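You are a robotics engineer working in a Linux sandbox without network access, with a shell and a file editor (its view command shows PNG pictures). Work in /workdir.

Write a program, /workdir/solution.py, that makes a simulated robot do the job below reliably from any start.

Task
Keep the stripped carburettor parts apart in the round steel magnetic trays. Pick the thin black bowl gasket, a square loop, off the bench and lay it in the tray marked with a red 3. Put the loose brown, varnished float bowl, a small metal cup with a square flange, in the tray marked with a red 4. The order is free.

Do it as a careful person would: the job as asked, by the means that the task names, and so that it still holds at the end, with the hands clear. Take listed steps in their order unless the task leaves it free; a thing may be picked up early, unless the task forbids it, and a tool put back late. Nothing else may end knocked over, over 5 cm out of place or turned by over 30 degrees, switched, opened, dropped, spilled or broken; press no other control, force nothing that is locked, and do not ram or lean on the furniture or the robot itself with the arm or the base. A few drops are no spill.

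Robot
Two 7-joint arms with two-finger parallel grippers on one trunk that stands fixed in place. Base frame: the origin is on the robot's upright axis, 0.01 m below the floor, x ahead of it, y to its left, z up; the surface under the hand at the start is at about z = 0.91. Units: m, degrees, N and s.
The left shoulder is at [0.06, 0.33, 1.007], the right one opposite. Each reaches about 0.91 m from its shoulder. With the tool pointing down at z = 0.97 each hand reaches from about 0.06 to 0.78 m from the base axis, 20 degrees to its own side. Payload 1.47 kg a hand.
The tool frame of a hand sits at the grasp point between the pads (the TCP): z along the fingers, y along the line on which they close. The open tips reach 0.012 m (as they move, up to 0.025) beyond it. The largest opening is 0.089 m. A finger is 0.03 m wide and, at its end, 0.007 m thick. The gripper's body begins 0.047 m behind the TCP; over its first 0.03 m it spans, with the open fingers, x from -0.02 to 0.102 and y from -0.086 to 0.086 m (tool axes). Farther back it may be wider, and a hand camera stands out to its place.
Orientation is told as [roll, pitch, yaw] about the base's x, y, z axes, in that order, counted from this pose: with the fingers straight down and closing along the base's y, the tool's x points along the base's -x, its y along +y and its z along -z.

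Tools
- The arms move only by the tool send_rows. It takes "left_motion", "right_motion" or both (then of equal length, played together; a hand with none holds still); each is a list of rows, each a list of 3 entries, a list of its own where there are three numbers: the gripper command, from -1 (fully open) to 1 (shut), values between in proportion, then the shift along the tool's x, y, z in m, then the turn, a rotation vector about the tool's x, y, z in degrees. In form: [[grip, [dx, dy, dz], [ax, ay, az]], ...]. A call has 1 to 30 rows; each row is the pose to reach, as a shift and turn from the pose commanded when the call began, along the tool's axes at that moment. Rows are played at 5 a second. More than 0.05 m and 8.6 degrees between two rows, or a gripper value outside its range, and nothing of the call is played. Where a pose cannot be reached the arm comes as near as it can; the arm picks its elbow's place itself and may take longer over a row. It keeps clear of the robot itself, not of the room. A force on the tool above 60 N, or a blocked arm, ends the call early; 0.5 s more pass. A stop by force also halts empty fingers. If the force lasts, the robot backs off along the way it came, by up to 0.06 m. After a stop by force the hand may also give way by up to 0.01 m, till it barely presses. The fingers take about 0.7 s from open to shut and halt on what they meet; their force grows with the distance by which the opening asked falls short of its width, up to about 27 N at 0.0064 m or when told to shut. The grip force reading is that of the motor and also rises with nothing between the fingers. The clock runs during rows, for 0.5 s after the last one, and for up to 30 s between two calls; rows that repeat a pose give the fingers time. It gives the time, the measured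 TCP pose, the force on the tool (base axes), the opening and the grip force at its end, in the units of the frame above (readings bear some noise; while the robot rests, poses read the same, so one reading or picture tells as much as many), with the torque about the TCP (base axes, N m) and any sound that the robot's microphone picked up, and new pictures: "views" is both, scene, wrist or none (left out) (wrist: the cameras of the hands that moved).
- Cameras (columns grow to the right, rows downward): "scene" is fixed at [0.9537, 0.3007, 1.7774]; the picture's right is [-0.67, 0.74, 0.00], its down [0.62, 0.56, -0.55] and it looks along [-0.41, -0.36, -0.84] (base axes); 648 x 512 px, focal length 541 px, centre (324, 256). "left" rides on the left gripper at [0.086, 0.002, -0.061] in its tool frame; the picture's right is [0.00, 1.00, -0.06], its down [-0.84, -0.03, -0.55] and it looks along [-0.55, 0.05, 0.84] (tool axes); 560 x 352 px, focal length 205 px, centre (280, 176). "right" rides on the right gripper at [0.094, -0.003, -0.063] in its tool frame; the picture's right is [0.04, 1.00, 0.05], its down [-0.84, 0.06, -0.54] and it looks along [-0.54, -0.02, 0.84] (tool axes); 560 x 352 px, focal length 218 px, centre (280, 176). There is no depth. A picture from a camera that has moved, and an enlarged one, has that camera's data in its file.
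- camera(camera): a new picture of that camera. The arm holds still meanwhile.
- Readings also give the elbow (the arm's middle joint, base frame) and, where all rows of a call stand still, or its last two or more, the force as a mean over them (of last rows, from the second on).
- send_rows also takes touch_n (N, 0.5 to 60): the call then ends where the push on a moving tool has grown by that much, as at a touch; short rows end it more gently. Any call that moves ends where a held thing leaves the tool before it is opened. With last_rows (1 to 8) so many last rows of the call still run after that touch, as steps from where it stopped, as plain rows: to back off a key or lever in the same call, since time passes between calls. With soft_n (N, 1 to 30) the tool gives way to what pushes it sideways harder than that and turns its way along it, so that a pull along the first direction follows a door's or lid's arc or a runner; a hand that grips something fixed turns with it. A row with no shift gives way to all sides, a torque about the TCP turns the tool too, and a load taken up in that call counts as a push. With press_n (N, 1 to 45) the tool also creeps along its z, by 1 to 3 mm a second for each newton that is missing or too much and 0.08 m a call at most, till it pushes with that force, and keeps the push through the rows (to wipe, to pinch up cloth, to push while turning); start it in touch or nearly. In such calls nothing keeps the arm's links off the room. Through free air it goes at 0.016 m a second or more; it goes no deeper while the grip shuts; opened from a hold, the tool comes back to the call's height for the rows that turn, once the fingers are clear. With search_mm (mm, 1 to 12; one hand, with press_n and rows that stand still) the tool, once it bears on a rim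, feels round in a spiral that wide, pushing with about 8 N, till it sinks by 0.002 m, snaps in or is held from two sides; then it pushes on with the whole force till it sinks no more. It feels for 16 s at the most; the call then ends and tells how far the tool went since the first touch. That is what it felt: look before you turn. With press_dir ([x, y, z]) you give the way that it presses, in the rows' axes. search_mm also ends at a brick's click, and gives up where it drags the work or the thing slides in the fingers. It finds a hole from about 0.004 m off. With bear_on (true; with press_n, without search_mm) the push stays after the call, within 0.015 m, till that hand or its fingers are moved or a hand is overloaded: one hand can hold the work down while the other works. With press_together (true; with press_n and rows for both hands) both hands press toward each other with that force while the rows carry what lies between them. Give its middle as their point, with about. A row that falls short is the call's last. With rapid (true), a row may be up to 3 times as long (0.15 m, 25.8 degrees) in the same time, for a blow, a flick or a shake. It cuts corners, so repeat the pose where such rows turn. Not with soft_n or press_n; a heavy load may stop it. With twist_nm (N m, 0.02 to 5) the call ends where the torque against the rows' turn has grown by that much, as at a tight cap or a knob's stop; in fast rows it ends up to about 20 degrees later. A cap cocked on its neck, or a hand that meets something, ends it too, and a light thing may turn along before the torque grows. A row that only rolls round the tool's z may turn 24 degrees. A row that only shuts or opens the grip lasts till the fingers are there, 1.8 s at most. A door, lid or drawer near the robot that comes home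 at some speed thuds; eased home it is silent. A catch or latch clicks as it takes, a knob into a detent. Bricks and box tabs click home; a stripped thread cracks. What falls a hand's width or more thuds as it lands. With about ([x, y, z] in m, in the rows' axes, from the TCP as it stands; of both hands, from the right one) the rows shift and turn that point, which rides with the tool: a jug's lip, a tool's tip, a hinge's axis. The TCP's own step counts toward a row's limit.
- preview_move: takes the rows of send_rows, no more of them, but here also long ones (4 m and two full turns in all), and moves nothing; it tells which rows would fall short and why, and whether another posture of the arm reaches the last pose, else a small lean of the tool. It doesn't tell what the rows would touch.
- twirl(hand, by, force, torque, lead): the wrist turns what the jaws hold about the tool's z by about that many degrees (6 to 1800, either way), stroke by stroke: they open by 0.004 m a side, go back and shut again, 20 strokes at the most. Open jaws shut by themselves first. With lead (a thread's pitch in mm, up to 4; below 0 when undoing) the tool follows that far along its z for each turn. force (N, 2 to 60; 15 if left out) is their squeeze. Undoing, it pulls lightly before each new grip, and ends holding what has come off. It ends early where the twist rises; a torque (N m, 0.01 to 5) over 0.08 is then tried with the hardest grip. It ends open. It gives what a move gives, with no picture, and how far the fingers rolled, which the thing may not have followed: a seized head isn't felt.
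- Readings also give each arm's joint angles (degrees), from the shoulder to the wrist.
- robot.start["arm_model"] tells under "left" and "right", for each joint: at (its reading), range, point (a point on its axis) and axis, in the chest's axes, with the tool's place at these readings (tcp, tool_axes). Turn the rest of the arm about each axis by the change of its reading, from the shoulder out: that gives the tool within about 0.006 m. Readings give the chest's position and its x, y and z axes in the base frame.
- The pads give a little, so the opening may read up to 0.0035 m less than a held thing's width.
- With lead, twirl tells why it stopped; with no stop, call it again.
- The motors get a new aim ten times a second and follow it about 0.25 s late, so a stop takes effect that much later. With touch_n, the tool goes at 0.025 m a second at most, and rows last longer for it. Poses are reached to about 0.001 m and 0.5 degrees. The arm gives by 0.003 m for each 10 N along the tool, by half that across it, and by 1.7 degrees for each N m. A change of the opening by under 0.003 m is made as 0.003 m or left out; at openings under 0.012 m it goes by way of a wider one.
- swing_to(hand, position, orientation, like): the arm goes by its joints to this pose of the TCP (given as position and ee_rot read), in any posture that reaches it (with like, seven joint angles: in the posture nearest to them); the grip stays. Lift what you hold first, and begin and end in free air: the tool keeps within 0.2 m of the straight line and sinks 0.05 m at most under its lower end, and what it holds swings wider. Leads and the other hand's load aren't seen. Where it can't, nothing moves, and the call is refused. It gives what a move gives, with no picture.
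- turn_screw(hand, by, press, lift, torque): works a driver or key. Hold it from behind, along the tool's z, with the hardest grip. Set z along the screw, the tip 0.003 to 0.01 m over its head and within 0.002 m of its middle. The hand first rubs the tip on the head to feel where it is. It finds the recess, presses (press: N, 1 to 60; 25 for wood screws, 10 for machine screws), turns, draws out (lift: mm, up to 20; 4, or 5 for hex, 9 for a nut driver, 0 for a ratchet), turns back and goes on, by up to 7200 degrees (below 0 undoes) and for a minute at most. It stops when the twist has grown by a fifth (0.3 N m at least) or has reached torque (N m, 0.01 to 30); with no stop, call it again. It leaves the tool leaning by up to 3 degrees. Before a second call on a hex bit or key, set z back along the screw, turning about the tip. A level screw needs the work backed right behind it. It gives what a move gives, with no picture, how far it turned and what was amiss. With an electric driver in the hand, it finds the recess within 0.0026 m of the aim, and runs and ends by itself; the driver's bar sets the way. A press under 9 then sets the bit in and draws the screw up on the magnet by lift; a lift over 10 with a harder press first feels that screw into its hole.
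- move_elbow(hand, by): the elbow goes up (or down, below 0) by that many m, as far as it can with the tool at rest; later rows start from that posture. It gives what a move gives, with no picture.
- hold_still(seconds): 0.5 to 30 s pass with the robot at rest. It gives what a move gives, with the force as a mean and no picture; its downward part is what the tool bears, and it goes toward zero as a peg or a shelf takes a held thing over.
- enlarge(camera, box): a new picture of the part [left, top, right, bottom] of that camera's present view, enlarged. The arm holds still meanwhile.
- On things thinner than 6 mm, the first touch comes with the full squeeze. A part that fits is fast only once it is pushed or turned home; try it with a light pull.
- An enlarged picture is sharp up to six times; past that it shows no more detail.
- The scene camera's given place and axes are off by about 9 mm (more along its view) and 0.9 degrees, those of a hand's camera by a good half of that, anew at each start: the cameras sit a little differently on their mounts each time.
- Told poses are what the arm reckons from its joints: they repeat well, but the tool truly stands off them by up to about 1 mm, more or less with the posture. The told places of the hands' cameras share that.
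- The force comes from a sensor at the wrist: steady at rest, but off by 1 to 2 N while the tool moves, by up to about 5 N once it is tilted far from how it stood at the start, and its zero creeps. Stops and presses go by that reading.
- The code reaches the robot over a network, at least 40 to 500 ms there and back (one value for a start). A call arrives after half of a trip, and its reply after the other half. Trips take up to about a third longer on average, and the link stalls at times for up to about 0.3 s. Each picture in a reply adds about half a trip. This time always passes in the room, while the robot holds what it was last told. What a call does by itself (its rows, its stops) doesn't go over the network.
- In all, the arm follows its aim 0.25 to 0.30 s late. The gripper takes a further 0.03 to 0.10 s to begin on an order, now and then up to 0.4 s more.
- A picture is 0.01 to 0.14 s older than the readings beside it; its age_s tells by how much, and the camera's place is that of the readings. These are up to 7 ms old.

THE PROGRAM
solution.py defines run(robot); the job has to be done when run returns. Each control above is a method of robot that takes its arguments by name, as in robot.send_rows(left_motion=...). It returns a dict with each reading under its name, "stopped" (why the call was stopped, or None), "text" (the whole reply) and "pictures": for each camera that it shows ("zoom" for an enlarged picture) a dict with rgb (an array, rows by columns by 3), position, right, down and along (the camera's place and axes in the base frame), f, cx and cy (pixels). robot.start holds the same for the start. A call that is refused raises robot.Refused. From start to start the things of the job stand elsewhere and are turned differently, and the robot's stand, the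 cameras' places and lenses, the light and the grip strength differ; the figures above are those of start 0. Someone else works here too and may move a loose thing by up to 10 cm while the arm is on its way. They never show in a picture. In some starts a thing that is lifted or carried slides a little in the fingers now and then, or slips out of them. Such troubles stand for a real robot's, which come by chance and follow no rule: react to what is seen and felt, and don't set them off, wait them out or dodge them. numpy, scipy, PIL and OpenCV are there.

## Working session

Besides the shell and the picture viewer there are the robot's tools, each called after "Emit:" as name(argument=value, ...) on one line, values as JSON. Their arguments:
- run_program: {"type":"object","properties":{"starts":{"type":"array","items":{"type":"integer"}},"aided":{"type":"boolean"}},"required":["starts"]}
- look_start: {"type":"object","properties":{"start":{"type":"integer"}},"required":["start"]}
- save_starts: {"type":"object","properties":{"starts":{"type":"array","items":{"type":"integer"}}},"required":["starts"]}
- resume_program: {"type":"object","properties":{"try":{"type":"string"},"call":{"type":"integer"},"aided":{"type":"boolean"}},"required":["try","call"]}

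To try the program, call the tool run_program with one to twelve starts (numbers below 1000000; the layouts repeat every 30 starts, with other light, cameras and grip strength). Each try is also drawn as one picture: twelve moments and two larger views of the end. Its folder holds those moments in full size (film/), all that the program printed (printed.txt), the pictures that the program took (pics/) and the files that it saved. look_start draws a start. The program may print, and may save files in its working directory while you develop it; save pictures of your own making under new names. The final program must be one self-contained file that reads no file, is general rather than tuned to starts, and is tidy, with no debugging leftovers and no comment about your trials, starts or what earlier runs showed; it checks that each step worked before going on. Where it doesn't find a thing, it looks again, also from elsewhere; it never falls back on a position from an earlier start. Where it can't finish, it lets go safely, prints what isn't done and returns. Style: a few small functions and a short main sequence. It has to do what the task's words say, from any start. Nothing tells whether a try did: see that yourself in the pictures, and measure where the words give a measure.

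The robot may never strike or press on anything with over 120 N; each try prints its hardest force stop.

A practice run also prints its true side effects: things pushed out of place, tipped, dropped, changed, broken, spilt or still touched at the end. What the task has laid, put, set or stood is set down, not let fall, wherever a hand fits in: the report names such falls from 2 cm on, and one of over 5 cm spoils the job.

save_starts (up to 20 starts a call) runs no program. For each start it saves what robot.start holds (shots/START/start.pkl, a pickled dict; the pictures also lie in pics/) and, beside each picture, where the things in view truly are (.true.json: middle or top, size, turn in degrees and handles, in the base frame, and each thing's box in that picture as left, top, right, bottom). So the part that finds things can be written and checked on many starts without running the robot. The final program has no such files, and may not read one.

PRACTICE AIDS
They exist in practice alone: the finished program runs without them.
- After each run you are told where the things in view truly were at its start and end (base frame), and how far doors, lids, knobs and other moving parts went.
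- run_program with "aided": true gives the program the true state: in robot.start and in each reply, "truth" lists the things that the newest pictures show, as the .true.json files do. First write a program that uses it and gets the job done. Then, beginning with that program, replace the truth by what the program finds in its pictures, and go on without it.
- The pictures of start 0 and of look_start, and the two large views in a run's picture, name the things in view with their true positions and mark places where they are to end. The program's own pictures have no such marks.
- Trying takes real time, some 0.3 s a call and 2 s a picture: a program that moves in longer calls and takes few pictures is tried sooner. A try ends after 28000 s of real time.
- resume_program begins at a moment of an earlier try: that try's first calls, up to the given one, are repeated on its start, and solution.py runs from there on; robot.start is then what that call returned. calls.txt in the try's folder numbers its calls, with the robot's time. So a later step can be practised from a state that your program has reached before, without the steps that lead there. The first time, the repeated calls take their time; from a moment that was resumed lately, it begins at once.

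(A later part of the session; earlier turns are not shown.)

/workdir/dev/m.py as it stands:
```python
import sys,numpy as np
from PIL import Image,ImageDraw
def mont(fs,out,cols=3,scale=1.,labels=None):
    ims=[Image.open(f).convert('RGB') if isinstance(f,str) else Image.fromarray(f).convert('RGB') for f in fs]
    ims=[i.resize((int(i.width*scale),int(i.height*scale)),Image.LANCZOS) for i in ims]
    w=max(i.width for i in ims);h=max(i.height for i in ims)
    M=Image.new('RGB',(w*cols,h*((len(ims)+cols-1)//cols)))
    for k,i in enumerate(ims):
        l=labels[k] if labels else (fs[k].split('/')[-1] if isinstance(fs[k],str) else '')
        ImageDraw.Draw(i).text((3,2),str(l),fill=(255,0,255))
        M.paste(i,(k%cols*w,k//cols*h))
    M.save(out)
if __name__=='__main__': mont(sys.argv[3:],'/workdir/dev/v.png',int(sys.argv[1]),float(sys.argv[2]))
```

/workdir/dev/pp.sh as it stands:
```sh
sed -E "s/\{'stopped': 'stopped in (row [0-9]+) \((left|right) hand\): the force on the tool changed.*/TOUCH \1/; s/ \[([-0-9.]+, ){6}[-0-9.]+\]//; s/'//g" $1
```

```bash
cd /workdir; head -15 runs/009_start0/log.txt | cut -c1-260; sh dev/pp.sh runs/009_start0/log.txt | tail -n +16 | cut -c1-200; ls runs/009_start0/pics/*.png | xargs -n1 basename | tr '\n' ' '; python3 dev/m.py 2 1 $(ls runs/009_start0/pics/*.png | sed -n '4,6p;8p')
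```

```text
every row is in reach
0.82 [0.8482 0.104  0.977 ] 0.6226 0.6223 [0.3161, 0.277, 1.149] 13.1 [0.8481, 0.1045, 0.9765] [-0.1, 37.0, 163.9] [0.3, -0.3, 0.2] 0.0 20.1 [9.1, 51.5, 12.9, 55.5, -14.6, 37.2, 6.5] {}
every row is in reach
0.835 [0.8626 0.0998 0.977 ] 0.6373 0.6385 [0.3288, 0.2661, 1.1159] 14.8 [0.8635, 0.0983, 0.9765] [-0.1, 37.0, 163.9] [0.5, 0.2, 0.5] 0.0 19.9 [10.9, 58.5, 12.7, 43.0, -14.3, 42.5, 5.3] {}
every row is in reach
0.84 [0.8675 0.0985 0.977 ] 0.6423 0.642 [0.333, 0.264, 1.1061] 15.7 [0.8671, 0.0983, 0.9774] [0.0, 37.0, 164.0] [0.3, -0.2, 0.3] 0.0 20.8 [11.3, 60.5, 12.7, 39.1, -14.1, 44.2, 4.7] {}
every row is in reach
0.845 [0.8723 0.0971 0.977 ] 0.6472 0.6471 [0.338, 0.2571, 1.084] 16.7 [0.8721, 0.0966, 0.9767] [0.0, 37.0, 164.0] [0.2, 0.0, 0.0] 0.0 20.9 [12.4, 65.1, 12.5, 30.8, -13.7, 47.8, 3.8] {}
left hand would fall short: row 1 (row 1: the arm is stretched; short by 0.004 m and 0.0 degrees; no clear posture reaches the last pose from here; it does with the tool turned by [-8.0, -29.0, 0.0] degrees about the base axes)
0.85 [0.8771 0.0957 0.977 ] 0.6521 0.6486 [0.343, 0.249, 1.054] 17.8 [0.874, 0.0969, 0.9772] [0.0, 37.1, 164.0] [0.6, -0.4, 0.3] 0.0 20.4 [13.9, 71.0, 12.3, 19.6, -13.1, 52.7, 2.5] {'left hand out of reach, approached as far as the a': 'row 1 (row 1: the arm i
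left hand would fall short: row 1 (row 1: the arm is stretched; short by 0.008 m and 0.0 degrees; no clear posture reaches the last pose from here; it does with the tool turned by [-8.0, -29.0, 0.0] degrees about the base axes)
0.855 [0.8819 0.0943 0.977 ] 0.657 0.6486 [0.3421, 0.2491, 1.054] 18.7 [0.874, 0.0968, 0.9773] [-0.1, 37.1, 164.0] [0.5, 0.0, 0.5] 0.0 20.8 [13.9, 71.0, 12.3, 19.7, -13.2, 52.7, 2.5] {'left hand out of reach, approached as far as the a': 'row 1 (row 1: the arm
left hand would fall short: row 1 (row 1: the arm is stretched; short by 0.013 m and 0.0 degrees; no clear posture reaches the last pose from here)
0.86 [0.8867 0.0929 0.977 ] 0.6619 0.6485 [0.3419, 0.251, 1.0609] 19.6 [0.8742, 0.0961, 0.9764] [-0.1, 37.2, 163.7] [0.3, 0.1, 0.4] 0.0 21.0 [13.6, 69.6, 12.0, 22.4, -12.8, 51.3, 2.5] {'left hand out of reach, approached as far as the a': 'row 1 (row 1: the ar
floor 23.7 [0.8674, 0.0991, 0.9492] [0.2, 37.0, 164.1] [0.5, -0.1, 1.0] 0.0 19.9 [10.3, 60.5, 13.3, 43.9, -15.1, 39.7, 5.6] {'stopped': 'stopped in row 12 (left hand): the force on the tool changed by as much as was asked; the '}
side 26.8 [0.4994, -0.2492, 1.0493] [131.4, 89.9, 11.5] [1.7, 0.1, 1.4] 0.0888 0.2 {}
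0 0.0124
0.03 0.0123
0.04 0.0123
0.045 0.0131
0.05 0.0173
0.055 0.026
0.06 0.0267
0.073 0.0397
atbowl 90.8 [0.3563, -0.0818, 0.9606] [-0.1, 34.7, -83.2] [0.2, -0.3, 1.8] 0.0883 0.0 {}
lift 94.0 [0.3567, -0.0817, 0.9903] [-0.1, 34.9, -83.2] [-0.8, 0.0, 0.5] 0.0349 27.1 {}
    {centre: [0.36, -0.072, 0.96], yaw: 93.0, tilt: 7, foot_top_z: [0.927, 0.993]}
[0.1001, -0.538, 1.216]
    {centre: [0.362, -0.072, 0.939], yaw: 91.0, tilt: 0, foot_top_z: [0.91, 0.968]}
atbowl 109.2 [0.3628, -0.0797, 0.95] [0.1, 34.6, -82.7] [-0.2, -0.1, 2.0] 0.0888 0.1 {}
lift 112.4 [0.3633, -0.0796, 0.9808] [0.2, 34.6, -82.7] [-0.1, -0.2, 1.0] 0.0536 26.9 {}
    {centre: [0.364, -0.071, 0.969], yaw: 92.0, tilt: 0, foot_top_z: [0.94, 0.999]}
[0.104, -0.5291, 1.2241]
    {centre: [0.364, -0.071, 0.939], yaw: 92.0, tilt: 0, foot_top_z: [0.91, 0.968]}
atbowl 128.1 [0.3645, -0.0798, 0.9425] [0.2, 34.9, -82.7] [-0.3, 0.0, 2.1] 0.0888 0.0 {}
lift 131.2 [0.3648, -0.0797, 0.9734] [0.2, 34.8, -82.7] [-0.3, 0.0, 0.5] 0.0552 27.0 {}
    {centre: [0.366, -0.07, 0.969], yaw: 92.0, tilt: 0, foot_top_z: [0.94, 0.998]}
[0.1032, -0.5239, 1.2291]
    {centre: [0.366, -0.07, 0.939], yaw: 92.0, tilt: 0, foot_top_z: [0.91, 0.968]}
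atbowl 148.4 [0.3665, -0.0779, 0.9426] [0.1, 9.9, -83.1] [0.0, 0.3, 0.4] 0.0888 0.1 {}
lift 151.6 [0.3664, -0.0779, 0.9735] [0.2, 9.9, -83.1] [-0.1, 0.0, -0.7] 0.0556 26.3 {}
    {centre: [0.367, -0.07, 0.97], yaw: 92.0, tilt: 0, foot_top_z: [0.941, 0.999]}
[0.073, -0.411, 1.2931]
    {centre: [0.367, -0.069, 0.939], yaw: 92.0, tilt: 0, foot_top_z: [0.91, 0.968]}
atbowl 167.4 [0.3657, -0.0614, 0.9424] [0.3, 20.2, 96.9] [1.4, 0.2, -1.4] 0.0888 0.2 {}
lift 170.6 [0.3664, -0.0611, 0.973] [0.3, 20.1, 96.9] [0.9, 0.4, -2.8] 0.0568 26.3 {}
    {centre: [0.368, -0.069, 0.969], yaw: 92.0, tilt: 0, foot_top_z: [0.94, 0.998]}
[0.0889, -0.294, 1.301]
    {centre: [0.368, -0.069, 0.939], yaw: 92.0, tilt: 0, foot_top_z: [0.91, 0.968]}
000_left.png 000_right.png 000_scene.png 022_left.png 022_scene.png 024_right.png 030_right.png 031_zoom.png 070_right.png 075_right.png 083_right.png 088_right.png 096_right.png 100_right.png 108_right.png 113_right.png 120_right.png 124_right.png 
```

View /workdir/dev/v.png

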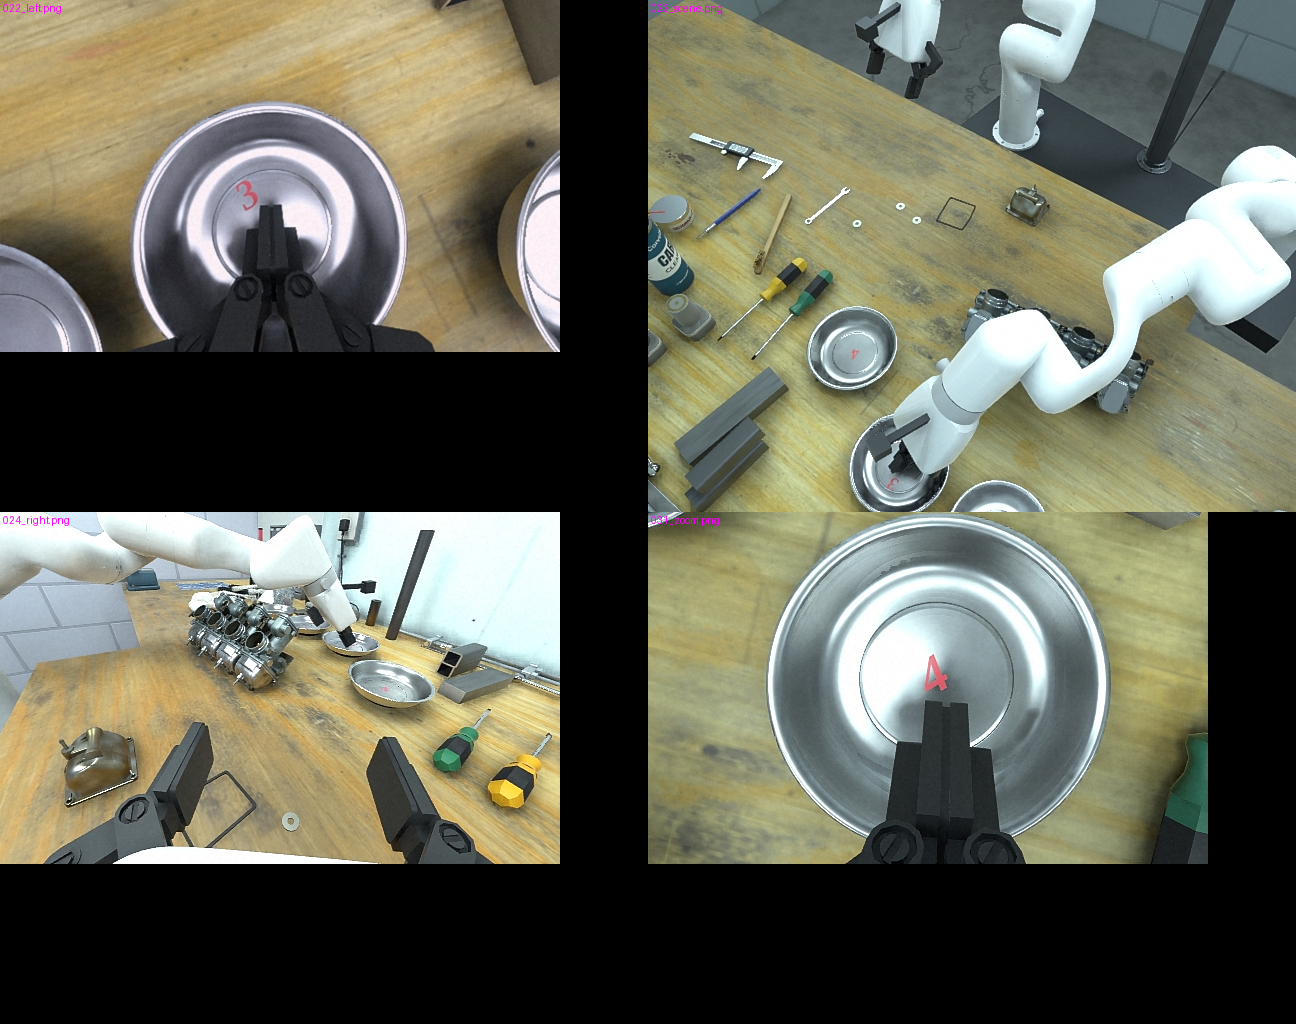

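```bash
cd /workdir
cat > dev/p1_head.py <<'E'
"""Lay the bowl gasket in tray 3 and the loose float bowl in tray 4.

The trays stand at the edge of the arms' reach, so a part is picked up with the
hand already leaning, carried level and low round the carburettor bank, and set
down by touch. A hand's pose is (x, y, z, heading, lean): its camera faces the
heading, and its fingers lean that way from the vertical.
"""
from dataclasses import dataclass

import cv2
import numpy as np
from scipy import ndimage
from scipy.spatial.transform import Rotation

GASKET, BOWL = "gasket", "float bowl"
TRAY_OF = {GASKET: 3, BOWL: 4}

TRAY_RADIUS, TRAY_FLOOR, TRAY_RIM = 0.075, 0.0115, 0.037
BANK_SIZE = (0.31, 0.16, 0.13)
BOWL_HEIGHT = 0.058

FULL_OPENING = 0.0888
WRIST_REACH = 0.645
TOOL_DOWN = np.diag([-1.0, 1.0, -1.0])
UP = np.array([0.0, 0.0, 1.0, 0.0, 0.0])


class Failed(Exception):
    """A step did not work out."""


@dataclass
class Seen:
    """A thing's middle, the height that it rests on, its turn and how well it matched."""
    xy: np.ndarray
    z: float
    yaw: float = 0.0
    score: float = 0.0


class Grid:
    """A square raster on a level plane; columns run along x and rows along y."""

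    def __init__(self, middle, half, cell):
        self.cell, self.size = cell, 2 * round(half / cell) + 1
        self.origin = np.asarray(middle, float) - cell * (self.size // 2)

    def points(self):
        steps = self.cell * np.arange(self.size)
        return self.origin + np.dstack(np.meshgrid(steps, steps))

    def read(self, raster, xy):
        index = np.clip(np.rint((xy - self.origin) / self.cell).astype(int), 0, self.size - 1)
        return raster[index[..., 1], index[..., 0]]


WORK = Grid((0.6, 0.15), 0.7, 0.005)


def turned(xy, degrees):
    """Points turned about the vertical."""
    xy, c, s = np.asarray(xy, float), np.cos(np.radians(degrees)), np.sin(np.radians(degrees))
    return np.stack([c * xy[..., 0] - s * xy[..., 1], s * xy[..., 0] + c * xy[..., 1]], -1)


def wrapped(degrees):
    return (degrees + 180.0) % 360.0 - 180.0


def length(vectors):
    return np.linalg.norm(vectors, axis=-1)


E
cat > dev/p2_arm.py <<'E'
# ---------------------------------------------------------------- arms

def tool_axes(heading, lean):
    turn = Rotation.from_euler("yz", [-lean, heading], degrees=True)
    return turn.as_matrix() @ np.diag([1.0, -1.0, -1.0])


class Arm:
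    def __init__(self, robot, side):
        self.robot, self.side, self.reading = robot, side, robot.start
        self.sign = 1 if side == "left" else -1
        self.shoulder = np.add(robot.start["chest position"], robot.start["arm_model"][side]["point"][0])
        self.grip = -1.0

    def read(self, name):
        return np.array(self.reading[f"{self.side}_{name}"])

    def axes(self):
        return Rotation.from_euler("xyz", self.read("ee_rot"), degrees=True).as_matrix() @ TOOL_DOWN

    def bearing(self, places):
        """The direction from the shoulder to these places."""
        return np.degrees(np.arctan2(places[..., 1] - self.shoulder[1], places[..., 0] - self.shoulder[0]))

    def unwound(self, heading, place):
        """The same heading, counted so that the wrist is turned by under half a turn."""
        return self.bearing(place) + wrapped(heading - self.bearing(place))

    def pose(self):
        place, axes = self.read("position"), self.axes()
        heading, lean = np.degrees(np.arctan2([axes[0, 1], axes[2, 0]], [-axes[1, 1], -axes[2, 2]]))
        return np.array([*place, self.unwound(heading, place), lean])

    def stretch(self, poses):
        """How far the wrist joint is from the shoulder in these poses."""
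        heading, lean = np.radians(poses[..., 3]), np.radians(poses[..., 4])
        along = np.stack([np.sin(lean) * np.cos(heading), np.sin(lean) * np.sin(heading), -np.cos(lean)], -1)
        flange = poses[..., :3] - 0.247 * along - self.shoulder
        return np.hypot((flange * along).sum(-1), length(np.cross(flange, along)) - 0.076)

    def drawn_in(self, pose):
        """The pose, drawn toward the shoulder as far as the reach demands."""
        excess = max(self.stretch(pose) - WRIST_REACH, 0.0)
        return np.r_[pose[:2] - turned((1.05 * excess, 0), self.bearing(pose)), pose[2:]]

    def motion(self, poses):
        place, axes = self.read("position"), self.axes()
        return {f"{self.side}_motion": [
            [self.grip, (axes.T @ (self.drawn_in(pose)[:3] - place)).tolist(),
             Rotation.from_matrix(axes.T @ tool_axes(*pose[3:])).as_rotvec(degrees=True).tolist()]
            for pose in poses]}

    def can_follow(self, poses):
        try:
            return "fall short" not in self.robot.preview_move(**self.motion(poses))["text"]
        except self.robot.Refused:
            return False

    def move(self, *poses, step=0.04, **options):
        """Go through the poses at an even pace; gives the reason if it was stopped."""
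        way = np.array([self.pose(), *poses])
        legs = np.diff(way, axis=0)
        marks = np.r_[0, np.cumsum(np.maximum(length(legs[:, :3]) / step, length(legs[:, 3:]) / 7) + 1e-6)]
        ticks = np.linspace(0, marks[-1], int(np.ceil(marks[-1])) + 1)[1:]
        rows = np.column_stack([np.interp(ticks, marks, column) for column in way.T])
        for batch in np.array_split(rows, -(-len(rows) // 30)):
            self.reading = self.robot.send_rows(**self.motion(batch), **options)
            if self.reading["stopped"]:
                return self.reading["stopped"]
        return None

    def go(self, *poses, **options):
        """A move that must not be stopped."""
        stopped = self.move(*poses, **options)
        if stopped:
            raise Failed(stopped)

    def set_opening(self, opening):
        self.grip = float(np.clip(1 - 2 * opening / FULL_OPENING, -1, 1))
        self.reading = self.robot.send_rows(**{f"{self.side}_motion": [[self.grip, [0, 0, 0], [0, 0, 0]]]})

    def rise(self, z):
        pose = self.pose()
        if pose[2] < z - 0.005:
            self.move(pose + (z - pose[2]) * UP)

    def swing(self, pose):
        """Go through free air to a pose, ending with the elbow up."""
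        turn = Rotation.from_matrix(tool_axes(*pose[3:]) @ TOOL_DOWN).as_euler("xyz", degrees=True)
        posture = [-self.sign * float(self.bearing(pose)), -40, 0, 130, 0, 60, 0]
        try:
            self.reading = self.robot.swing_to(hand=self.side, position=pose[:3].tolist(),
                                               orientation=turn.tolist(), like=posture)
        except self.robot.Refused:
            self.move(pose)


E
cat > dev/p4_plan.py <<'E'
# ---------------------------------------------------------------- planning

@dataclass
class Grip:
    """A way to hold a part. Its middle lies at `offset` (ahead, left) from the TCP and its foot `depth` below."""
    heading: float
    lean: float
    offset: tuple
    depth: float
    opening: float
    widths: tuple
    cost: float = 0.0

    def pose_at(self, spot, heading):
        return np.array([*(spot.xy - turned(self.offset, heading)), spot.z + self.depth, heading, self.lean])

    def hand_points(self):
        """Points on the underside of the hand and wrist, as (ahead, left, up) from the TCP."""
        finger = self.opening / 2 + 0.012
        bars = [(x, y, z) for x in (-0.018, 0.018) for y, z in ((finger, -0.02), (finger + 0.03, -0.05))]
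        bars += [(0.11, 0.02, -0.05), (-0.06, 0.03, -0.075), (-0.06, 0.05, -0.12), (-0.04, 0.06, -0.17),
                 (-0.1, 0.1, -0.215), (-0.13, 0.1, -0.245)]
        points = [(x, y * share, z) for x, y, z in bars for share in (-1, -0.5, 0, 0.5, 1)]
        return points @ tool_axes(0, self.lean).T

    def load_points(self):
        rim = np.add(self.offset, [(x, y) for x in (-0.037, 0, 0.037) for y in (-0.04, 0, 0.04)])
        return np.c_[rim, np.full(len(rim), -self.depth)]


@dataclass
class Plan:
    arm: Arm
    grip: Grip
    pick: np.ndarray
    place: np.ndarray
    goal: Seen
    carry: np.ndarray = None


def grips(name, part):
    """The gasket is pinched by one wall with the fingers' lowest corners; the bowl is held across its cup."""
    for lean in (15, 20, 25, 30, 33, 36, 38, 40, 42):
        sin, cos = np.sin(np.radians(lean)), np.cos(np.radians(lean))
        for quarter in range(4):
            heading, across_length = part.yaw + 90 * quarter, quarter % 2
            if name == GASKET:
                ahead, aside = (0.014, 0.033) if across_length else (0.017, 0.029)
                for left in (-aside, aside):
                    yield Grip(heading, lean, (ahead + 0.0256 * sin - 0.015 * cos, left),
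                               0.0256 * cos + 0.015 * sin, 0.026, (0.0012, 0.006))
            elif across_length:
                yield Grip(heading, lean, (0.014 * sin, 0), 0.034, FULL_OPENING, (0.058, 0.070))
            else:
                yield Grip(heading, lean, (0.014 * sin, 0), 0.034, FULL_OPENING, (0.049, 0.062), cost=1.5)


def clear_height(poses, points, heights):
    """The lowest TCP height at which none of the points is inside the height map."""
    xy = poses[..., None, :2] + turned(points[:, :2], poses[..., None, 3])
    return (WORK.read(heights, xy) - points[:, 2]).max(-1)


def strain(arm, poses):
    """How awkward poses are for the arm: stretched, folded up or twisted."""
    back = 0.247 * np.sin(np.radians(poses[..., 4:]))
    wrist_out = length(poses[..., :2] - back * turned((1, 0), poses[..., 3]) - arm.shoulder[:2])
    stretch = arm.stretch(poses)
    return (20 * np.maximum(stretch - 0.62, 0) + 250 * np.maximum(stretch - WRIST_REACH, 0)
            + 100 * np.maximum(0.32 - wrist_out, 0) ** 2 + ((poses[..., 3] - arm.bearing(poses)) / 110) ** 4)


def pose_cost(arm, grip, poses, maps, reach):
    """Strain, plus a charge for coming near things; infinite where the hand does not fit."""
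    tight, *wider = (clear_height(poses, grip.hand_points(), heights) - poses[..., 2] for heights in maps)
    cost = strain(arm, poses) + sum(np.clip(40 * (overlap + 0.025), 0, 1.5) for overlap in wider)
    return np.where((tight > -0.003) | (arm.stretch(poses) > reach), np.inf, cost)


def route(plan, heights, bench):
    """A smooth way from pick to place that keeps the part low, going round things rather than over them."""
    t = np.linspace(0, 1, 37)[:, None]
    blend = np.hstack([(1 - t) ** 3, 3 * t * (1 - t) ** 2, 3 * t ** 2 * (1 - t), t ** 3])
    load = plan.grip.load_points()
    points = np.vstack([plan.grip.hand_points() - (0, 0, 0.008), load])
    best, random = np.linspace(plan.pick, plan.place, 4), np.random.default_rng(0)
    for spread in (1, 0.5, 0.25, 0.1):
        controls = np.repeat(best[None], 300, 0)
        controls[1:, 1:3] += spread * random.normal(size=(299, 2, 5)) * (0.2, 0.25, 0, 30, 0)
        ways = blend @ controls
        ways[..., 2] = ndimage.grey_dilation(np.maximum(
            clear_height(ways, points, heights) + 0.013, bench + plan.grip.depth + 0.018),
            structure=[[-0.02, -0.01, 0, 0, 0, -0.01, -0.02]], mode="nearest")
        beneath = clear_height(ways, load, heights) - plan.grip.depth - bench
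        risk = 1 + 15 * (ways[..., 2] - plan.grip.depth - bench) + 60 * beneath
        steps = length(np.gradient(ways[..., :4] * (1, 1, 1, 0.002), axis=1))
        winner = np.argmin((steps * risk).sum(1) + strain(plan.arm, ways).mean(1))
        best = controls[winner]
    return ways[winner]


def approach(plan, bench):
    """The way from where the hand is to the pose above the part from which it takes a close look."""
    here, hover = plan.arm.pose(), plan.pick + 0.075 * UP
    if length(here[:2] - hover[:2]) < 0.03 and length(here[3:] - hover[3:]) < 15:
        return [hover]
    over = np.linspace(here, hover, 5)
    over[:, 2] = np.maximum(over[:, 2], bench + 0.2)
    return [*over, hover]


def make_plan(world, name, part, goal):
    """The easiest way for one hand to take the part to the goal, or None."""
    maps = [world.heights(name, margin) for margin in (0.005, 0.015, 0.03)]
    options = []
    for grip in grips(name, part):
        for arm in world.arms:
            pick = grip.pose_at(part, arm.unwound(grip.heading, part.xy))
            places = np.array([grip.pose_at(goal, arm.bearing(goal.xy) + turn) for turn in range(-80, 81, 8)])
            costs = pose_cost(arm, grip, places, maps, WRIST_REACH + 0.012) + np.abs(places[:, 3] - pick[3]) / 200
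            away = min(length((arm.pose() - pick) * (10, 10, 0, 0.02, 0.02)), 0.5)
            cost = costs.min() + pose_cost(arm, grip, pick, maps, WRIST_REACH) + grip.cost + away
            if np.isfinite(cost):
                options.append((cost + abs(grip.lean - 25) / 50, Plan(arm, grip, pick, places[costs.argmin()], goal)))
    for _, plan in sorted(options, key=lambda option: option[0])[:40]:
        way = [*approach(plan, world.bench), plan.pick]
        if plan.arm.can_follow(way):
            plan.carry = route(plan, maps[1], world.bench)
            if plan.arm.can_follow([*way, *plan.carry[::2], plan.place]):
                return plan
    return None


E
cat > dev/p5_act.py <<'E'
# ---------------------------------------------------------------- handling

def line_up(world, name, part):
    """Bring a hand over the part, and plan anew until a close look shows it where the plan has it."""
    for _ in range(5):
        plan = (make_plan(world, name, part, world.trays[TRAY_OF[name]])
                or make_plan(world, name, part, world.free_spot(name)))
        if plan is None:
            raise Failed("no hand can get at it")
        world.park(but=plan.arm)
        plan.arm.go(*approach(plan, world.bench))
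        planned, part = part, world.look(plan.arm.side, name, part.xy)
        if part is None:
            raise Failed("it is not where it was seen")
        turn = wrapped(2 * (part.yaw - planned.yaw)) / 2
        if length(part.xy - planned.xy) < 0.008 and abs(turn) < 6:
            plan.pick = plan.grip.pose_at(part, plan.pick[3] + turn)
            return plan
    raise Failed("it does not stay in one place")


def touch_down(arm, pose, doubt):
    """Sink until something bears the hand; that is expected within `doubt` of the pose's height."""
    if not arm.move(pose + (doubt + 0.003) * UP, touch_n=4):
        for force in (2, 3.5):
            if not arm.move(pose - (doubt + 0.008) * UP, step=0.002, touch_n=force):
                raise Failed("nothing was felt under the hand")
            if arm.pose()[2] < pose[2] + doubt:
                break


def holding(plan):
    return plan.grip.widths[0] < plan.arm.read("width") < plan.grip.widths[1]


def pick_up(world, name, plan):
    arm, grip = plan.arm, plan.grip
    arm.set_opening(grip.opening)
    arm.go(plan.pick + 0.055 * UP)
    if name == GASKET:
        touch_down(arm, plan.pick, world.doubt)
        world.felt(arm.pose()[2] - plan.pick[2])
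        arm.go(arm.pose() - 0.0015 * UP)
    else:
        arm.go(plan.pick, touch_n=4)
    arm.set_opening(0)
    if not holding(plan):
        raise Failed("the fingers did not close on it properly")


def carry(plan):
    plan.arm.go(np.r_[plan.pick[:2], plan.carry[0, 2], plan.pick[3:]], step=0.008)
    plan.arm.go(*plan.carry[1:], step=0.03)
    if plan.arm.read("width") < plan.grip.widths[0] / 2:
        raise Failed("it slipped out on the way")


def set_down(world, name, plan):
    arm, goal = plan.arm, plan.goal
    if goal is world.trays[TRAY_OF[name]]:
        goal = world.check_tray(arm.side, TRAY_OF[name])
    place = plan.grip.pose_at(Seen(goal.xy, world.support(goal.xy)), plan.place[3])
    arm.go(np.r_[place[:2], arm.pose()[2:]], step=0.02)
    touch_down(arm, place, world.doubt)
    let_go(arm)


def let_go(arm):
    """Open just enough to free the part, and open wide only above it."""
    arm.set_opening(arm.read("width") + 0.013)
    arm.move(arm.pose() + 0.075 * UP, step=0.015)
    arm.set_opening(FULL_OPENING)


def back_off(world, arm):
    """After a failed step: set down whatever is still held and get the open hand clear."""
    if arm.grip > 0.9 and arm.read("width") > 0.001:
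        pose = arm.pose()
        if pose[2] > world.support(pose[:2]) + 0.036:
            arm.move(pose + (world.bench - pose[2]) * UP, touch_n=2.5)
    if arm.grip > -1:
        let_go(arm)
    arm.rise(world.bench + 0.12)


def stow(world, name):
    """Move a part until it is seen lying in its tray."""
    for _ in range(8):
        try:
            part = world.find(name)
            if part is None or world.in_tray(name):
                return
            plan = line_up(world, name, part)
            pick_up(world, name, plan)
            carry(plan)
            set_down(world, name, plan)
        except (Failed, world.robot.Refused) as reason:
            print(f"{name}: {reason}")
            for arm in world.arms:
                back_off(world, arm)


def run(robot):
    world = World(robot)
    world.survey()
    for name in TRAY_OF:
        stow(world, name)
    world.park()
E
cat > dev/p3_truth.py <<'E'
NAMES={GASKET:'hardened old gasket',BOWL:'spare float bowl'}
LOOKOUTS=[(0.42,0.36,1.2,-25,45),(0.36,0.24,1.2,-30,12)]
def pixels(p,X):
    d=np.asarray(X,float)-p['position']; z=d@p['along']
    return np.stack([p['cx']+p['f']*(d@p['right'])/z,p['cy']+p['f']*(d@p['down'])/z],-1)
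class World:
    def __init__(s,robot):
        s.robot=robot; s.arms=[Arm(robot,'left'),Arm(robot,'right')]; s.bench=.9; s.doubt=.013; s.parts={}
    def T(s): return s.robot.T
    def zoom(s,cam,p,X,rad):
        u=pixels(p,X); k=p['f']*rad/((np.array(X)-p['position'])@p['along']); H,W=p['rgb'].shape[:2]
        if 0<u[0]<W and 0<u[1]<H and k>0: s.robot.enlarge(camera=cam,box=[int(max(0,u[0]-k)),int(max(0,u[1]-k)),int(min(W,u[0]+k)),int(min(H,u[1]+k))])
    def park(s,but=None):
        for a in s.arms:
            P=np.array(LOOKOUTS[0])*[1,a.sign,1,a.sign,1]
            if a is not but and length(a.pose()[:3]-P[:3])>.02: a.rise(s.bench+.21); a.swing(P)
    def survey(s):
        s.park(); T=s.T()
        for c in ('scene','left','right'):
            s.robot.tag='survey'; p=s.robot.camera(camera=c)['pictures'][c]
            for n in (3,4): s.robot.tag=f'ztray{n}'; s.zoom(c,p,T[f'magnetic tray {n}']['top'],.09)
            for n in NAMES: s.robot.tag='z'+n; s.zoom(c,p,T[NAMES[n]]['centre'],.085)
        s.trays={n:Seen(np.array(T[f'magnetic tray {n}']['top'][:2]),s.bench+TRAY_FLOOR) for n in (3,4)}
        b=T['carburettor bank']; s.bank=Seen(np.array(b['centre'][:2]),s.bench,b['yaw'])
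        for n in NAMES: s.get(n)
    def get(s,n):
        t=s.T()[NAMES[n]]; xy=np.array(t['centre'][:2]); s.parts[n]=Seen(xy,s.support(xy),t['yaw']); return s.parts[n]
    def find(s,n):
        for a in s.arms:
            if a.pose()[2]<1.15: s.robot.tag='after '+n; s.robot.camera(camera=a.side)
        return s.get(n)
    def look(s,cam,n,xy):
        s.robot.tag='hover '+n; s.robot.camera(camera=cam); return s.get(n)
    def check_tray(s,cam,n):
        s.robot.tag=f'overtray{n}'; s.robot.camera(camera=cam); s.trays[n].xy=np.array(s.T()[f'magnetic tray {n}']['top'][:2]); return s.trays[n]
    def in_tray(s,n): return length(s.parts[n].xy-s.trays[TRAY_OF[n]].xy)<.025
    def support(s,xy): return s.bench+TRAY_FLOOR*any(length(t.xy-xy)<.05 for t in s.trays.values())
    def felt(s,dz):
        if abs(dz)<s.doubt: s.bench+=dz; s.doubt=.004
        for t in s.trays.values(): t.z=s.bench+TRAY_FLOOR
    def heights(s,name,margin):
        P=WORK.points(); H=np.zeros(P.shape[:2])
        for t in s.trays.values(): H[length(P-t.xy)<TRAY_RADIUS+margin]=TRAY_RIM
        if name!=BOWL and s.parts.get(BOWL): b=s.parts[BOWL]; H[length(P-b.xy)<.045+margin]=b.z-s.bench+BOWL_HEIGHT
        H[(np.abs(turned(P-s.bank.xy,-s.bank.yaw))<np.array(BANK_SIZE[:2])/2+margin).all(-1)]=BANK_SIZE[2]
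        return H+s.bench
    def free_spot(s,name):
        P=WORK.points()[s.heights(name,.12)<=s.bench]; return Seen(P[np.argmin(length(P-(.45,0)))],s.bench)

E
cat > dev/p9_spy.py <<'E'


# ---- development wrapper
import sys,pickle,time,traceback,inspect
class Spy:
    def __init__(s,r):
        s.r=r; s.start=r.start; s.Refused=r.Refused; s.T={}; s.tag='start'; s.pics=[]; s.n=0; s.last={}; s.note('start',{},r.start)
    def note(s,name,kw,out):
        for t in out.get('truth',[]): s.T[t['name']]=t
        who='/'.join(f.function for f in inspect.stack(0)[2:7][::-1] if f.function not in('run','_run','stow','go','move','<module>','_run_code','_run_module_as_main','__init__'))
        for c,p in (out.get('pictures') or {}).items():
            s.pics.append(dict(n=s.n,tag=s.tag,who=who,cam=kw.get('camera',c),zoom=c=='zoom',pic=p,T=dict(s.T),trays=[t for t in out.get('truth',[]) if t['name']=='magnetic tray'],state={k:v for k,v in getattr(s,'state',out).items() if k.startswith(('left_','right_'))}))
        if 'left_position' in out:
            s.state=out
            h=kw.get('hand') or ('left' if 'left_motion' in kw else 'right')
            ex=' '.join(f'!!{k}:{str(v)[:110]}' for k,v in out.items() if not k.startswith(('left_','right_','chest','stopped')) and 'joints allow' not in k and k not in('text','truth','pictures','time_s','arm_model') and v)
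            st=out['stopped'] or ''; st='TOUCH' if 'as much as was asked' in st else ('!!'+st[:100] if st else '')
            print(f'  #{s.n} {out["time_s"]} {who} {h[0]}',len(kw.get(h+'_motion',[])),*[out[f'{h}_{k}'] for k in('position','ee_rot','wrist_force','width','joint angles')],'elb',out[h+'_elbow'][2],st,ex)
        if name=='preview_move' and 'short' in out['text']: print(f'  #{s.n} preview',out['text'][:170])
        for n in('hardened old gasket','spare float bowl','magnetic tray 3','magnetic tray 4','carburettor bank'):
            t=s.T.get(n)
            if t:
                v=(t.get('centre',t.get('top')),t['yaw'],t.get('tilt'))
                if s.last.get(n)!=v: print('      T',n[-6:],*v); s.last[n]=v
    def __getattr__(s,name):
        def call(**kw):
            s.n+=1
            try: out=getattr(s.r,name)(**kw)
            except s.Refused as e: print(f'  #{s.n} !!REFUSED',name,e); raise
            s.note(name,kw,out); return out
        return call
_run=run; _mp=make_plan
def make_plan(w,n,p,g):
    t=time.process_time(); P=_mp(w,n,p,g)
    print('PLAN',n,p.xy.round(3),round(float(p.yaw)),*( (P.arm.side,'lean',P.grip.lean,'head',round(P.pick[3]),round(P.place[3]),'gc',P.grip.cost,'goal',g.xy.round(3),'str',P.arm.stretch(P.place).round(3),'maxlift',(P.carry[:,2].max()-P.pick[2]).round(3)) if P else ('NONE',)),'cpu',round(time.process_time()-t,1))
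    return P
def run(robot):
    o=sys.stdout; sys.stdout=open('log.txt','w',buffering=1); s=Spy(robot)
    try: _run(s)
    except Exception: print(traceback.format_exc()); print('CRASH',file=o)
    finally: pickle.dump(s.pics,open('pics.pkl','wb')); sys.stdout=o
E
cat dev/p1_head.py dev/p2_arm.py dev/p3_truth.py dev/p4_plan.py dev/p5_act.py dev/p9_spy.py > solution.py; df -h /workdir | tail -1; free -g | head -2
```

```text
/dev/vda        252G  1.7G   80G   2% /
               total        used        free      shared  buff/cache   available
Mem:               3           0           3           0           0           3
```

Emit:
run_program(starts=[0,10,15,23], aided=true)

```text
start 0: the program crashed; ended at 0 s after 0 calls; force stops 0; side effects: none; picture: runs/010_start0/film.png
truly, at the start (base frame, m): hardened old gasket middle [0.462, -0.174, 0.911], turned 18.0 degrees; magnetic tray 3 top [0.876, 0.096, 0.921], turned -79.0 degrees; spare float bowl middle [0.356, -0.074, 0.939], turned 97.0 degrees; magnetic tray 4 top [0.801, -0.094, 0.921], turned -77.0 degrees; choke lever middle [0.567, 0.16, 0.984], turned to -0.0 degrees (shut 0.0, open 72.0); throttle lever middle [0.616, 0.16, 1.011], turned to -0.0 degrees (shut 0.0, open 55.0); steel washer middle [0.528, -0.22, 0.911], turned -119.0 degrees; steel washer middle [0.524, -0.27, 0.911], turned -51.0 degrees; carburettor bank middle [0.597, 0.158, 0.965], turned -76.0 degrees; float bowl middle [0.557, 0.109, 0.927], turned -76.0 degrees; float bowl middle [0.538, 0.181, 0.927], turned -76.0 degrees; top cover middle [0.649, 0.132, 1.014], turned -76.0 degrees; top cover middle [0.631, 0.205, 1.014], turned -76.0 degrees; float bowl middle [0.576, 0.036, 0.927],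 turned -76.0 degrees; top cover middle [0.668, 0.06, 1.014], turned -76.0 degrees; float bowl middle [0.519, 0.254, 0.927], turned -76.0 degrees
truly, at the end (base frame, m): hardened old gasket middle [0.462, -0.174, 0.911], turned 18.0 degrees; magnetic tray 3 top [0.876, 0.096, 0.921], turned -79.0 degrees; spare float bowl middle [0.356, -0.074, 0.939], turned 97.0 degrees; magnetic tray 4 top [0.801, -0.094, 0.921], turned -77.0 degrees; choke lever middle [0.567, 0.16, 0.984], turned to -0.0 degrees (shut 0.0, open 72.0); throttle lever middle [0.616, 0.16, 1.011], turned to -0.0 degrees (shut 0.0, open 55.0); steel washer middle [0.528, -0.22, 0.911], turned -119.0 degrees; steel washer middle [0.524, -0.27, 0.911], turned -51.0 degrees; carburettor bank middle [0.597, 0.158, 0.965], turned -76.0 degrees; float bowl middle [0.557, 0.109, 0.927], turned -76.0 degrees; float bowl middle [0.538, 0.181, 0.927], turned -76.0 degrees; top cover middle [0.649, 0.132, 1.014], turned -76.0 degrees; top cover middle [0.631, 0.205, 1.014], turned -76.0 degrees; float bowl middle [0.576, 0.036, 0.927], turned -76.0 degrees; top cover middle [0.668, 0.06, 1.014], turned -76.0 degrees; float bowl middle [0.519, 0.254, 0.927], turned -76.0 degrees
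truly, parts that move: choke lever turns from 0 (shut) to 72 (open) degrees: -0 at the start, -0 to -0 on the way, -0 at the end; throttle lever turns from 0 (shut) to 55 (open) degrees: -0 at the start, -0 to -0 on the way, -0 at the end
Traceback (most recent call last):
  File "solution.py", line 498, in run
    o=sys.stdout; sys.stdout=open('log.txt','w',buffering=1); s=Spy(robot)
                                                                ~~~^^^^^^^
  File "solution.py", line 467, in __init__
    s.r=r; s.start=r.start; s.Refused=r.Refused; s.T={}; s.tag='start'; s.pics=[]; s.n=0; s.last={}; s.note('start',{},r.start)
                                                                                                     ~~~~~~^^^^^^^^^^^^^^^^^^^^
  File "solution.py", line 472, in note
    s.pics.append(dict(n=s.n,tag=s.tag,who=who,cam=kw.get('camera',c),zoom=c=='zoom',pic=p,T=dict(s.T),trays=[t for t in out.get('truth',[]) if t['name']=='magnetic tray'],state={k:v for k,v in getattr(s,'state',out).items() if k.startswith(('left_','right_'))}))
                                                                                                                                                                                                  ^^^^^^^^^^^^^^^^^^^^^^^^^^^^
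AttributeError: 'function' object has no attribute 'items'

start 10: the program crashed; ended at 0 s after 0 calls; force stops 0; side effects: none; picture: runs/010_start10/film.png
truly, at the start (base frame, m): hardened old gasket middle [0.381, 0.088, 0.908], turned -13.0 degrees; magnetic tray 3 top [0.873, 0.294, 0.919], turned -42.0 degrees; spare float bowl middle [0.767, -0.258, 0.936], turned 96.0 degrees; magnetic tray 4 top [0.871, 0.069, 0.919], turned 53.0 degrees; top cover middle [0.552, 0.295, 1.011], turned -41.0 degrees; float bowl middle [0.49, 0.223, 0.925], turned -41.0 degrees; choke lever middle [0.582, 0.172, 0.981], turned to -0.0 degrees (shut 0.0, open 72.0); top cover middle [0.609, 0.245, 1.011], turned -41.0 degrees; float bowl middle [0.546, 0.173, 0.925], turned -41.0 degrees; throttle lever middle [0.623, 0.2, 1.009], turned to -0.0 degrees (shut 0.0, open 55.0); carburettor bank middle [0.608, 0.187, 0.962], turned -41.0 degrees; top cover middle [0.666, 0.196, 1.011], turned -41.0 degrees; float bowl middle [0.603, 0.124, 0.925], turned -41.0 degrees; top cover middle [0.723, 0.147, 1.011], turned -41.0 degrees; float bowl middle [0.66, 0.075, 0.925], turned -41.0 degrees
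truly, at the end (base frame, m): hardened old gasket middle [0.381, 0.088, 0.908], turned -13.0 degrees; magnetic tray 3 top [0.873, 0.294, 0.919], turned -42.0 degrees; spare float bowl middle [0.767, -0.258, 0.936], turned 96.0 degrees; magnetic tray 4 top [0.871, 0.069, 0.919], turned 53.0 degrees; top cover middle [0.552, 0.295, 1.011], turned -41.0 degrees; float bowl middle [0.49, 0.223, 0.925], turned -41.0 degrees; choke lever middle [0.582, 0.172, 0.981], turned to -0.0 degrees (shut 0.0, open 72.0); top cover middle [0.609, 0.245, 1.011], turned -41.0 degrees; float bowl middle [0.546, 0.173, 0.925], turned -41.0 degrees; throttle lever middle [0.623, 0.2, 1.009], turned to -0.0 degrees (shut 0.0, open 55.0); carburettor bank middle [0.608, 0.187, 0.962], turned -41.0 degrees; top cover middle [0.666, 0.196, 1.011], turned -41.0 degrees; float bowl middle [0.603, 0.124, 0.925], turned -41.0 degrees; top cover middle [0.723, 0.147, 1.011], turned -41.0 degrees; float bowl middle [0.66, 0.075, 0.925], turned -41.0 degrees
truly, parts that move: choke lever turns from 0 (shut) to 72 (open) degrees: -0 at the start, -0 to -0 on the way, -0 at the end; throttle lever turns from 0 (shut) to 55 (open) degrees: -0 at the start, -0 to -0 on the way, -0 at the end
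Traceback (most recent call last):
  File "solution.py", line 498, in run
    o=sys.stdout; sys.stdout=open('log.txt','w',buffering=1); s=Spy(robot)
                                                                ~~~^^^^^^^
  File "solution.py", line 467, in __init__
    s.r=r; s.start=r.start; s.Refused=r.Refused; s.T={}; s.tag='start'; s.pics=[]; s.n=0; s.last={}; s.note('start',{},r.start)
                                                                                                     ~~~~~~^^^^^^^^^^^^^^^^^^^^
  File "solution.py", line 472, in note
    s.pics.append(dict(n=s.n,tag=s.tag,who=who,cam=kw.get('camera',c),zoom=c=='zoom',pic=p,T=dict(s.T),trays=[t for t in out.get('truth',[]) if t['name']=='magnetic tray'],state={k:v for k,v in getattr(s,'state',out).items() if k.startswith(('left_','right_'))}))
                                                                                                                                                                                                  ^^^^^^^^^^^^^^^^^^^^^^^^^^^^
AttributeError: 'function' object has no attribute 'items'

start 15: the program crashed; ended at 0 s after 0 calls; force stops 0; side effects: none; picture: runs/010_start15/film.png
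truly, at the start (base frame, m): hardened old gasket middle [0.45, -0.077, 0.897], turned -163.0 degrees; magnetic tray 3 top [0.879, -0.035, 0.908], turned -92.0 degrees; spare float bowl middle [0.31, 0.004, 0.926], turned -39.0 degrees; magnetic tray 4 top [0.858, -0.192, 0.908], turned -92.0 degrees; steel washer middle [0.456, -0.34, 0.897], turned -112.0 degrees; choke lever middle [0.604, 0.094, 0.97], turned to -0.0 degrees (shut 0.0, open 72.0); steel washer middle [0.531, -0.301, 0.897], turned -153.0 degrees; steel washer middle [0.567, -0.225, 0.897], turned -106.0 degrees; throttle lever middle [0.652, 0.082, 0.998], turned to -0.0 degrees (shut 0.0, open 55.0); float bowl middle [0.581, 0.121, 0.914], turned -89.0 degrees; float bowl middle [0.58, 0.196, 0.914], turned -89.0 degrees; carburettor bank middle [0.633, 0.084, 0.951], turned -89.0 degrees; top cover middle [0.677, 0.122, 1.0], turned -89.0 degrees; top cover middle [0.676, 0.198, 1.0], turned -89.0 degrees; float bowl middle [0.582, 0.046, 0.914], turned -89.0 degrees; cover screw middle [0.679, 0.141, 0.994], turned -89.0 degrees
truly, at the end (base frame, m): hardened old gasket middle [0.45, -0.077, 0.897], turned -163.0 degrees; magnetic tray 3 top [0.879, -0.035, 0.908], turned -92.0 degrees; spare float bowl middle [0.31, 0.004, 0.926], turned -39.0 degrees; magnetic tray 4 top [0.858, -0.192, 0.908], turned -92.0 degrees; steel washer middle [0.456, -0.34, 0.897], turned -112.0 degrees; choke lever middle [0.604, 0.094, 0.97], turned to -0.0 degrees (shut 0.0, open 72.0); steel washer middle [0.531, -0.301, 0.897], turned -153.0 degrees; steel washer middle [0.567, -0.225, 0.897], turned -106.0 degrees; throttle lever middle [0.652, 0.082, 0.998], turned to -0.0 degrees (shut 0.0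, open 55.0); float bowl middle [0.581, 0.121, 0.914], turned -89.0 degrees; float bowl middle [0.58, 0.196, 0.914], turned -89.0 degrees; carburettor bank middle [0.633, 0.084, 0.951], turned -89.0 degrees; top cover middle [0.677, 0.122, 1.0], turned -89.0 degrees; top cover middle [0.676, 0.198, 1.0], turned -89.0 degrees; float bowl middle [0.582, 0.046, 0.914], turned -89.0 degrees; cover screw middle [0.679, 0.141, 0.994], turned -89.0 degrees
truly, parts that move: choke lever turns from 0 (shut) to 72 (open) degrees: -0 at the start, -0 to -0 on the way, -0 at the end; throttle lever turns from 0 (shut) to 55 (open) degrees: -0 at the start, -0 to -0 on the way, -0 at the end
Traceback (most recent call last):
  File "solution.py", line 498, in run
    o=sys.stdout; sys.stdout=open('log.txt','w',buffering=1); s=Spy(robot)
                                                                ~~~^^^^^^^
  File "solution.py", line 467, in __init__
    s.r=r; s.start=r.start; s.Refused=r.Refused; s.T={}; s.tag='start'; s.pics=[]; s.n=0; s.last={}; s.note('start',{},r.start)
                                                                                                     ~~~~~~^^^^^^^^^^^^^^^^^^^^
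  File "solution.py", line 472, in note
    s.pics.append(dict(n=s.n,tag=s.tag,who=who,cam=kw.get('camera',c),zoom=c=='zoom',pic=p,T=dict(s.T),trays=[t for t in out.get('truth',[]) if t['name']=='magnetic tray'],state={k:v for k,v in getattr(s,'state',out).items() if k.startswith(('left_','right_'))}))
                                                                                                                                                                                                  ^^^^^^^^^^^^^^^^^^^^^^^^^^^^
AttributeError: 'function' object has no attribute 'items'

start 23: the program crashed; ended at 0 s after 0 calls; force stops 0; side effects: none; picture: runs/010_start23/film.png
truly, at the start (base frame, m): hardened old gasket middle [0.371, -0.078, 0.892], turned 139.0 degrees; magnetic tray 3 top [0.845, 0.179, 0.902], turned -85.0 degrees; spare float bowl middle [0.417, 0.036, 0.92], turned -114.0 degrees; magnetic tray 4 top [0.856, 0.02, 0.902], turned -84.0 degrees; steel washer middle [0.494, -0.12, 0.892], turned -74.0 degrees; steel washer middle [0.526, -0.077, 0.892], turned -49.0 degrees; choke lever middle [0.554, 0.253, 0.965], turned to -0.0 degrees (shut 0.0, open 72.0); steel washer middle [0.569, -0.137, 0.892], turned -38.0 degrees; throttle lever middle [0.604, 0.25, 0.992], turned to -0.0 degrees (shut 0.0, open 55.0); float bowl middle [0.542, 0.201, 0.908], turned -78.0 degrees; float bowl middle [0.527, 0.275, 0.908], turned -78.0 degrees; carburettor bank middle [0.584, 0.248, 0.945], turned -78.0 degrees; jet spanner middle [0.582, -0.234, 0.893], turned 9.0 degrees; top cover middle [0.635, 0.22, 0.995], turned -78.0 degrees; top cover middle [0.62, 0.294, 0.995], turned -78.0 degrees; float bowl middle [0.557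, 0.128, 0.908], turned -78.0 degrees
truly, at the end (base frame, m): hardened old gasket middle [0.371, -0.078, 0.892], turned 139.0 degrees; magnetic tray 3 top [0.845, 0.179, 0.902], turned -85.0 degrees; spare float bowl middle [0.417, 0.036, 0.92], turned -114.0 degrees; magnetic tray 4 top [0.856, 0.02, 0.902], turned -84.0 degrees; steel washer middle [0.494, -0.12, 0.892], turned -74.0 degrees; steel washer middle [0.526, -0.077, 0.892], turned -49.0 degrees; choke lever middle [0.554, 0.253, 0.965], turned to -0.0 degrees (shut 0.0, open 72.0); steel washer middle [0.569, -0.137, 0.892], turned -38.0 degrees; throttle lever middle [0.604, 0.25, 0.992], turned to -0.0 degrees (shut 0.0, open 55.0); float bowl middle [0.542, 0.201, 0.908], turned -78.0 degrees; float bowl middle [0.527, 0.275, 0.908], turned -78.0 degrees; carburettor bank middle [0.584, 0.248, 0.945], turned -78.0 degrees; jet spanner middle [0.582, -0.234, 0.893], turned 9.0 degrees; top cover middle [0.635, 0.22, 0.995], turned -78.0 degrees; top cover middle [0.62, 0.294, 0.995], turned -78.0 degrees; float bowl middle [0.557, 0.128, 0.908], turned -78.0 degrees
truly, parts that move: choke lever turns from 0 (shut) to 72 (open) degrees: -0 at the start, -0 to -0 on the way, -0 at the end; throttle lever turns from 0 (shut) to 55 (open) degrees: -0 at the start, -0 to -0 on the way, -0 at the end
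Traceback (most recent call last):
  File "solution.py", line 498, in run
    o=sys.stdout; sys.stdout=open('log.txt','w',buffering=1); s=Spy(robot)
                                                                ~~~^^^^^^^
  File "solution.py", line 467, in __init__
    s.r=r; s.start=r.start; s.Refused=r.Refused; s.T={}; s.tag='start'; s.pics=[]; s.n=0; s.last={}; s.note('start',{},r.start)
                                                                                                     ~~~~~~^^^^^^^^^^^^^^^^^^^^
  File "solution.py", line 472, in note
    s.pics.append(dict(n=s.n,tag=s.tag,who=who,cam=kw.get('camera',c),zoom=c=='zoom',pic=p,T=dict(s.T),trays=[t for t in out.get('truth',[]) if t['name']=='magnetic tray'],state={k:v for k,v in getattr(s,'state',out).items() if k.startswith(('left_','right_'))}))
                                                                                                                                                                                                  ^^^^^^^^^^^^^^^^^^^^^^^^^^^^
AttributeError: 'function' object has no attribute 'items'
```

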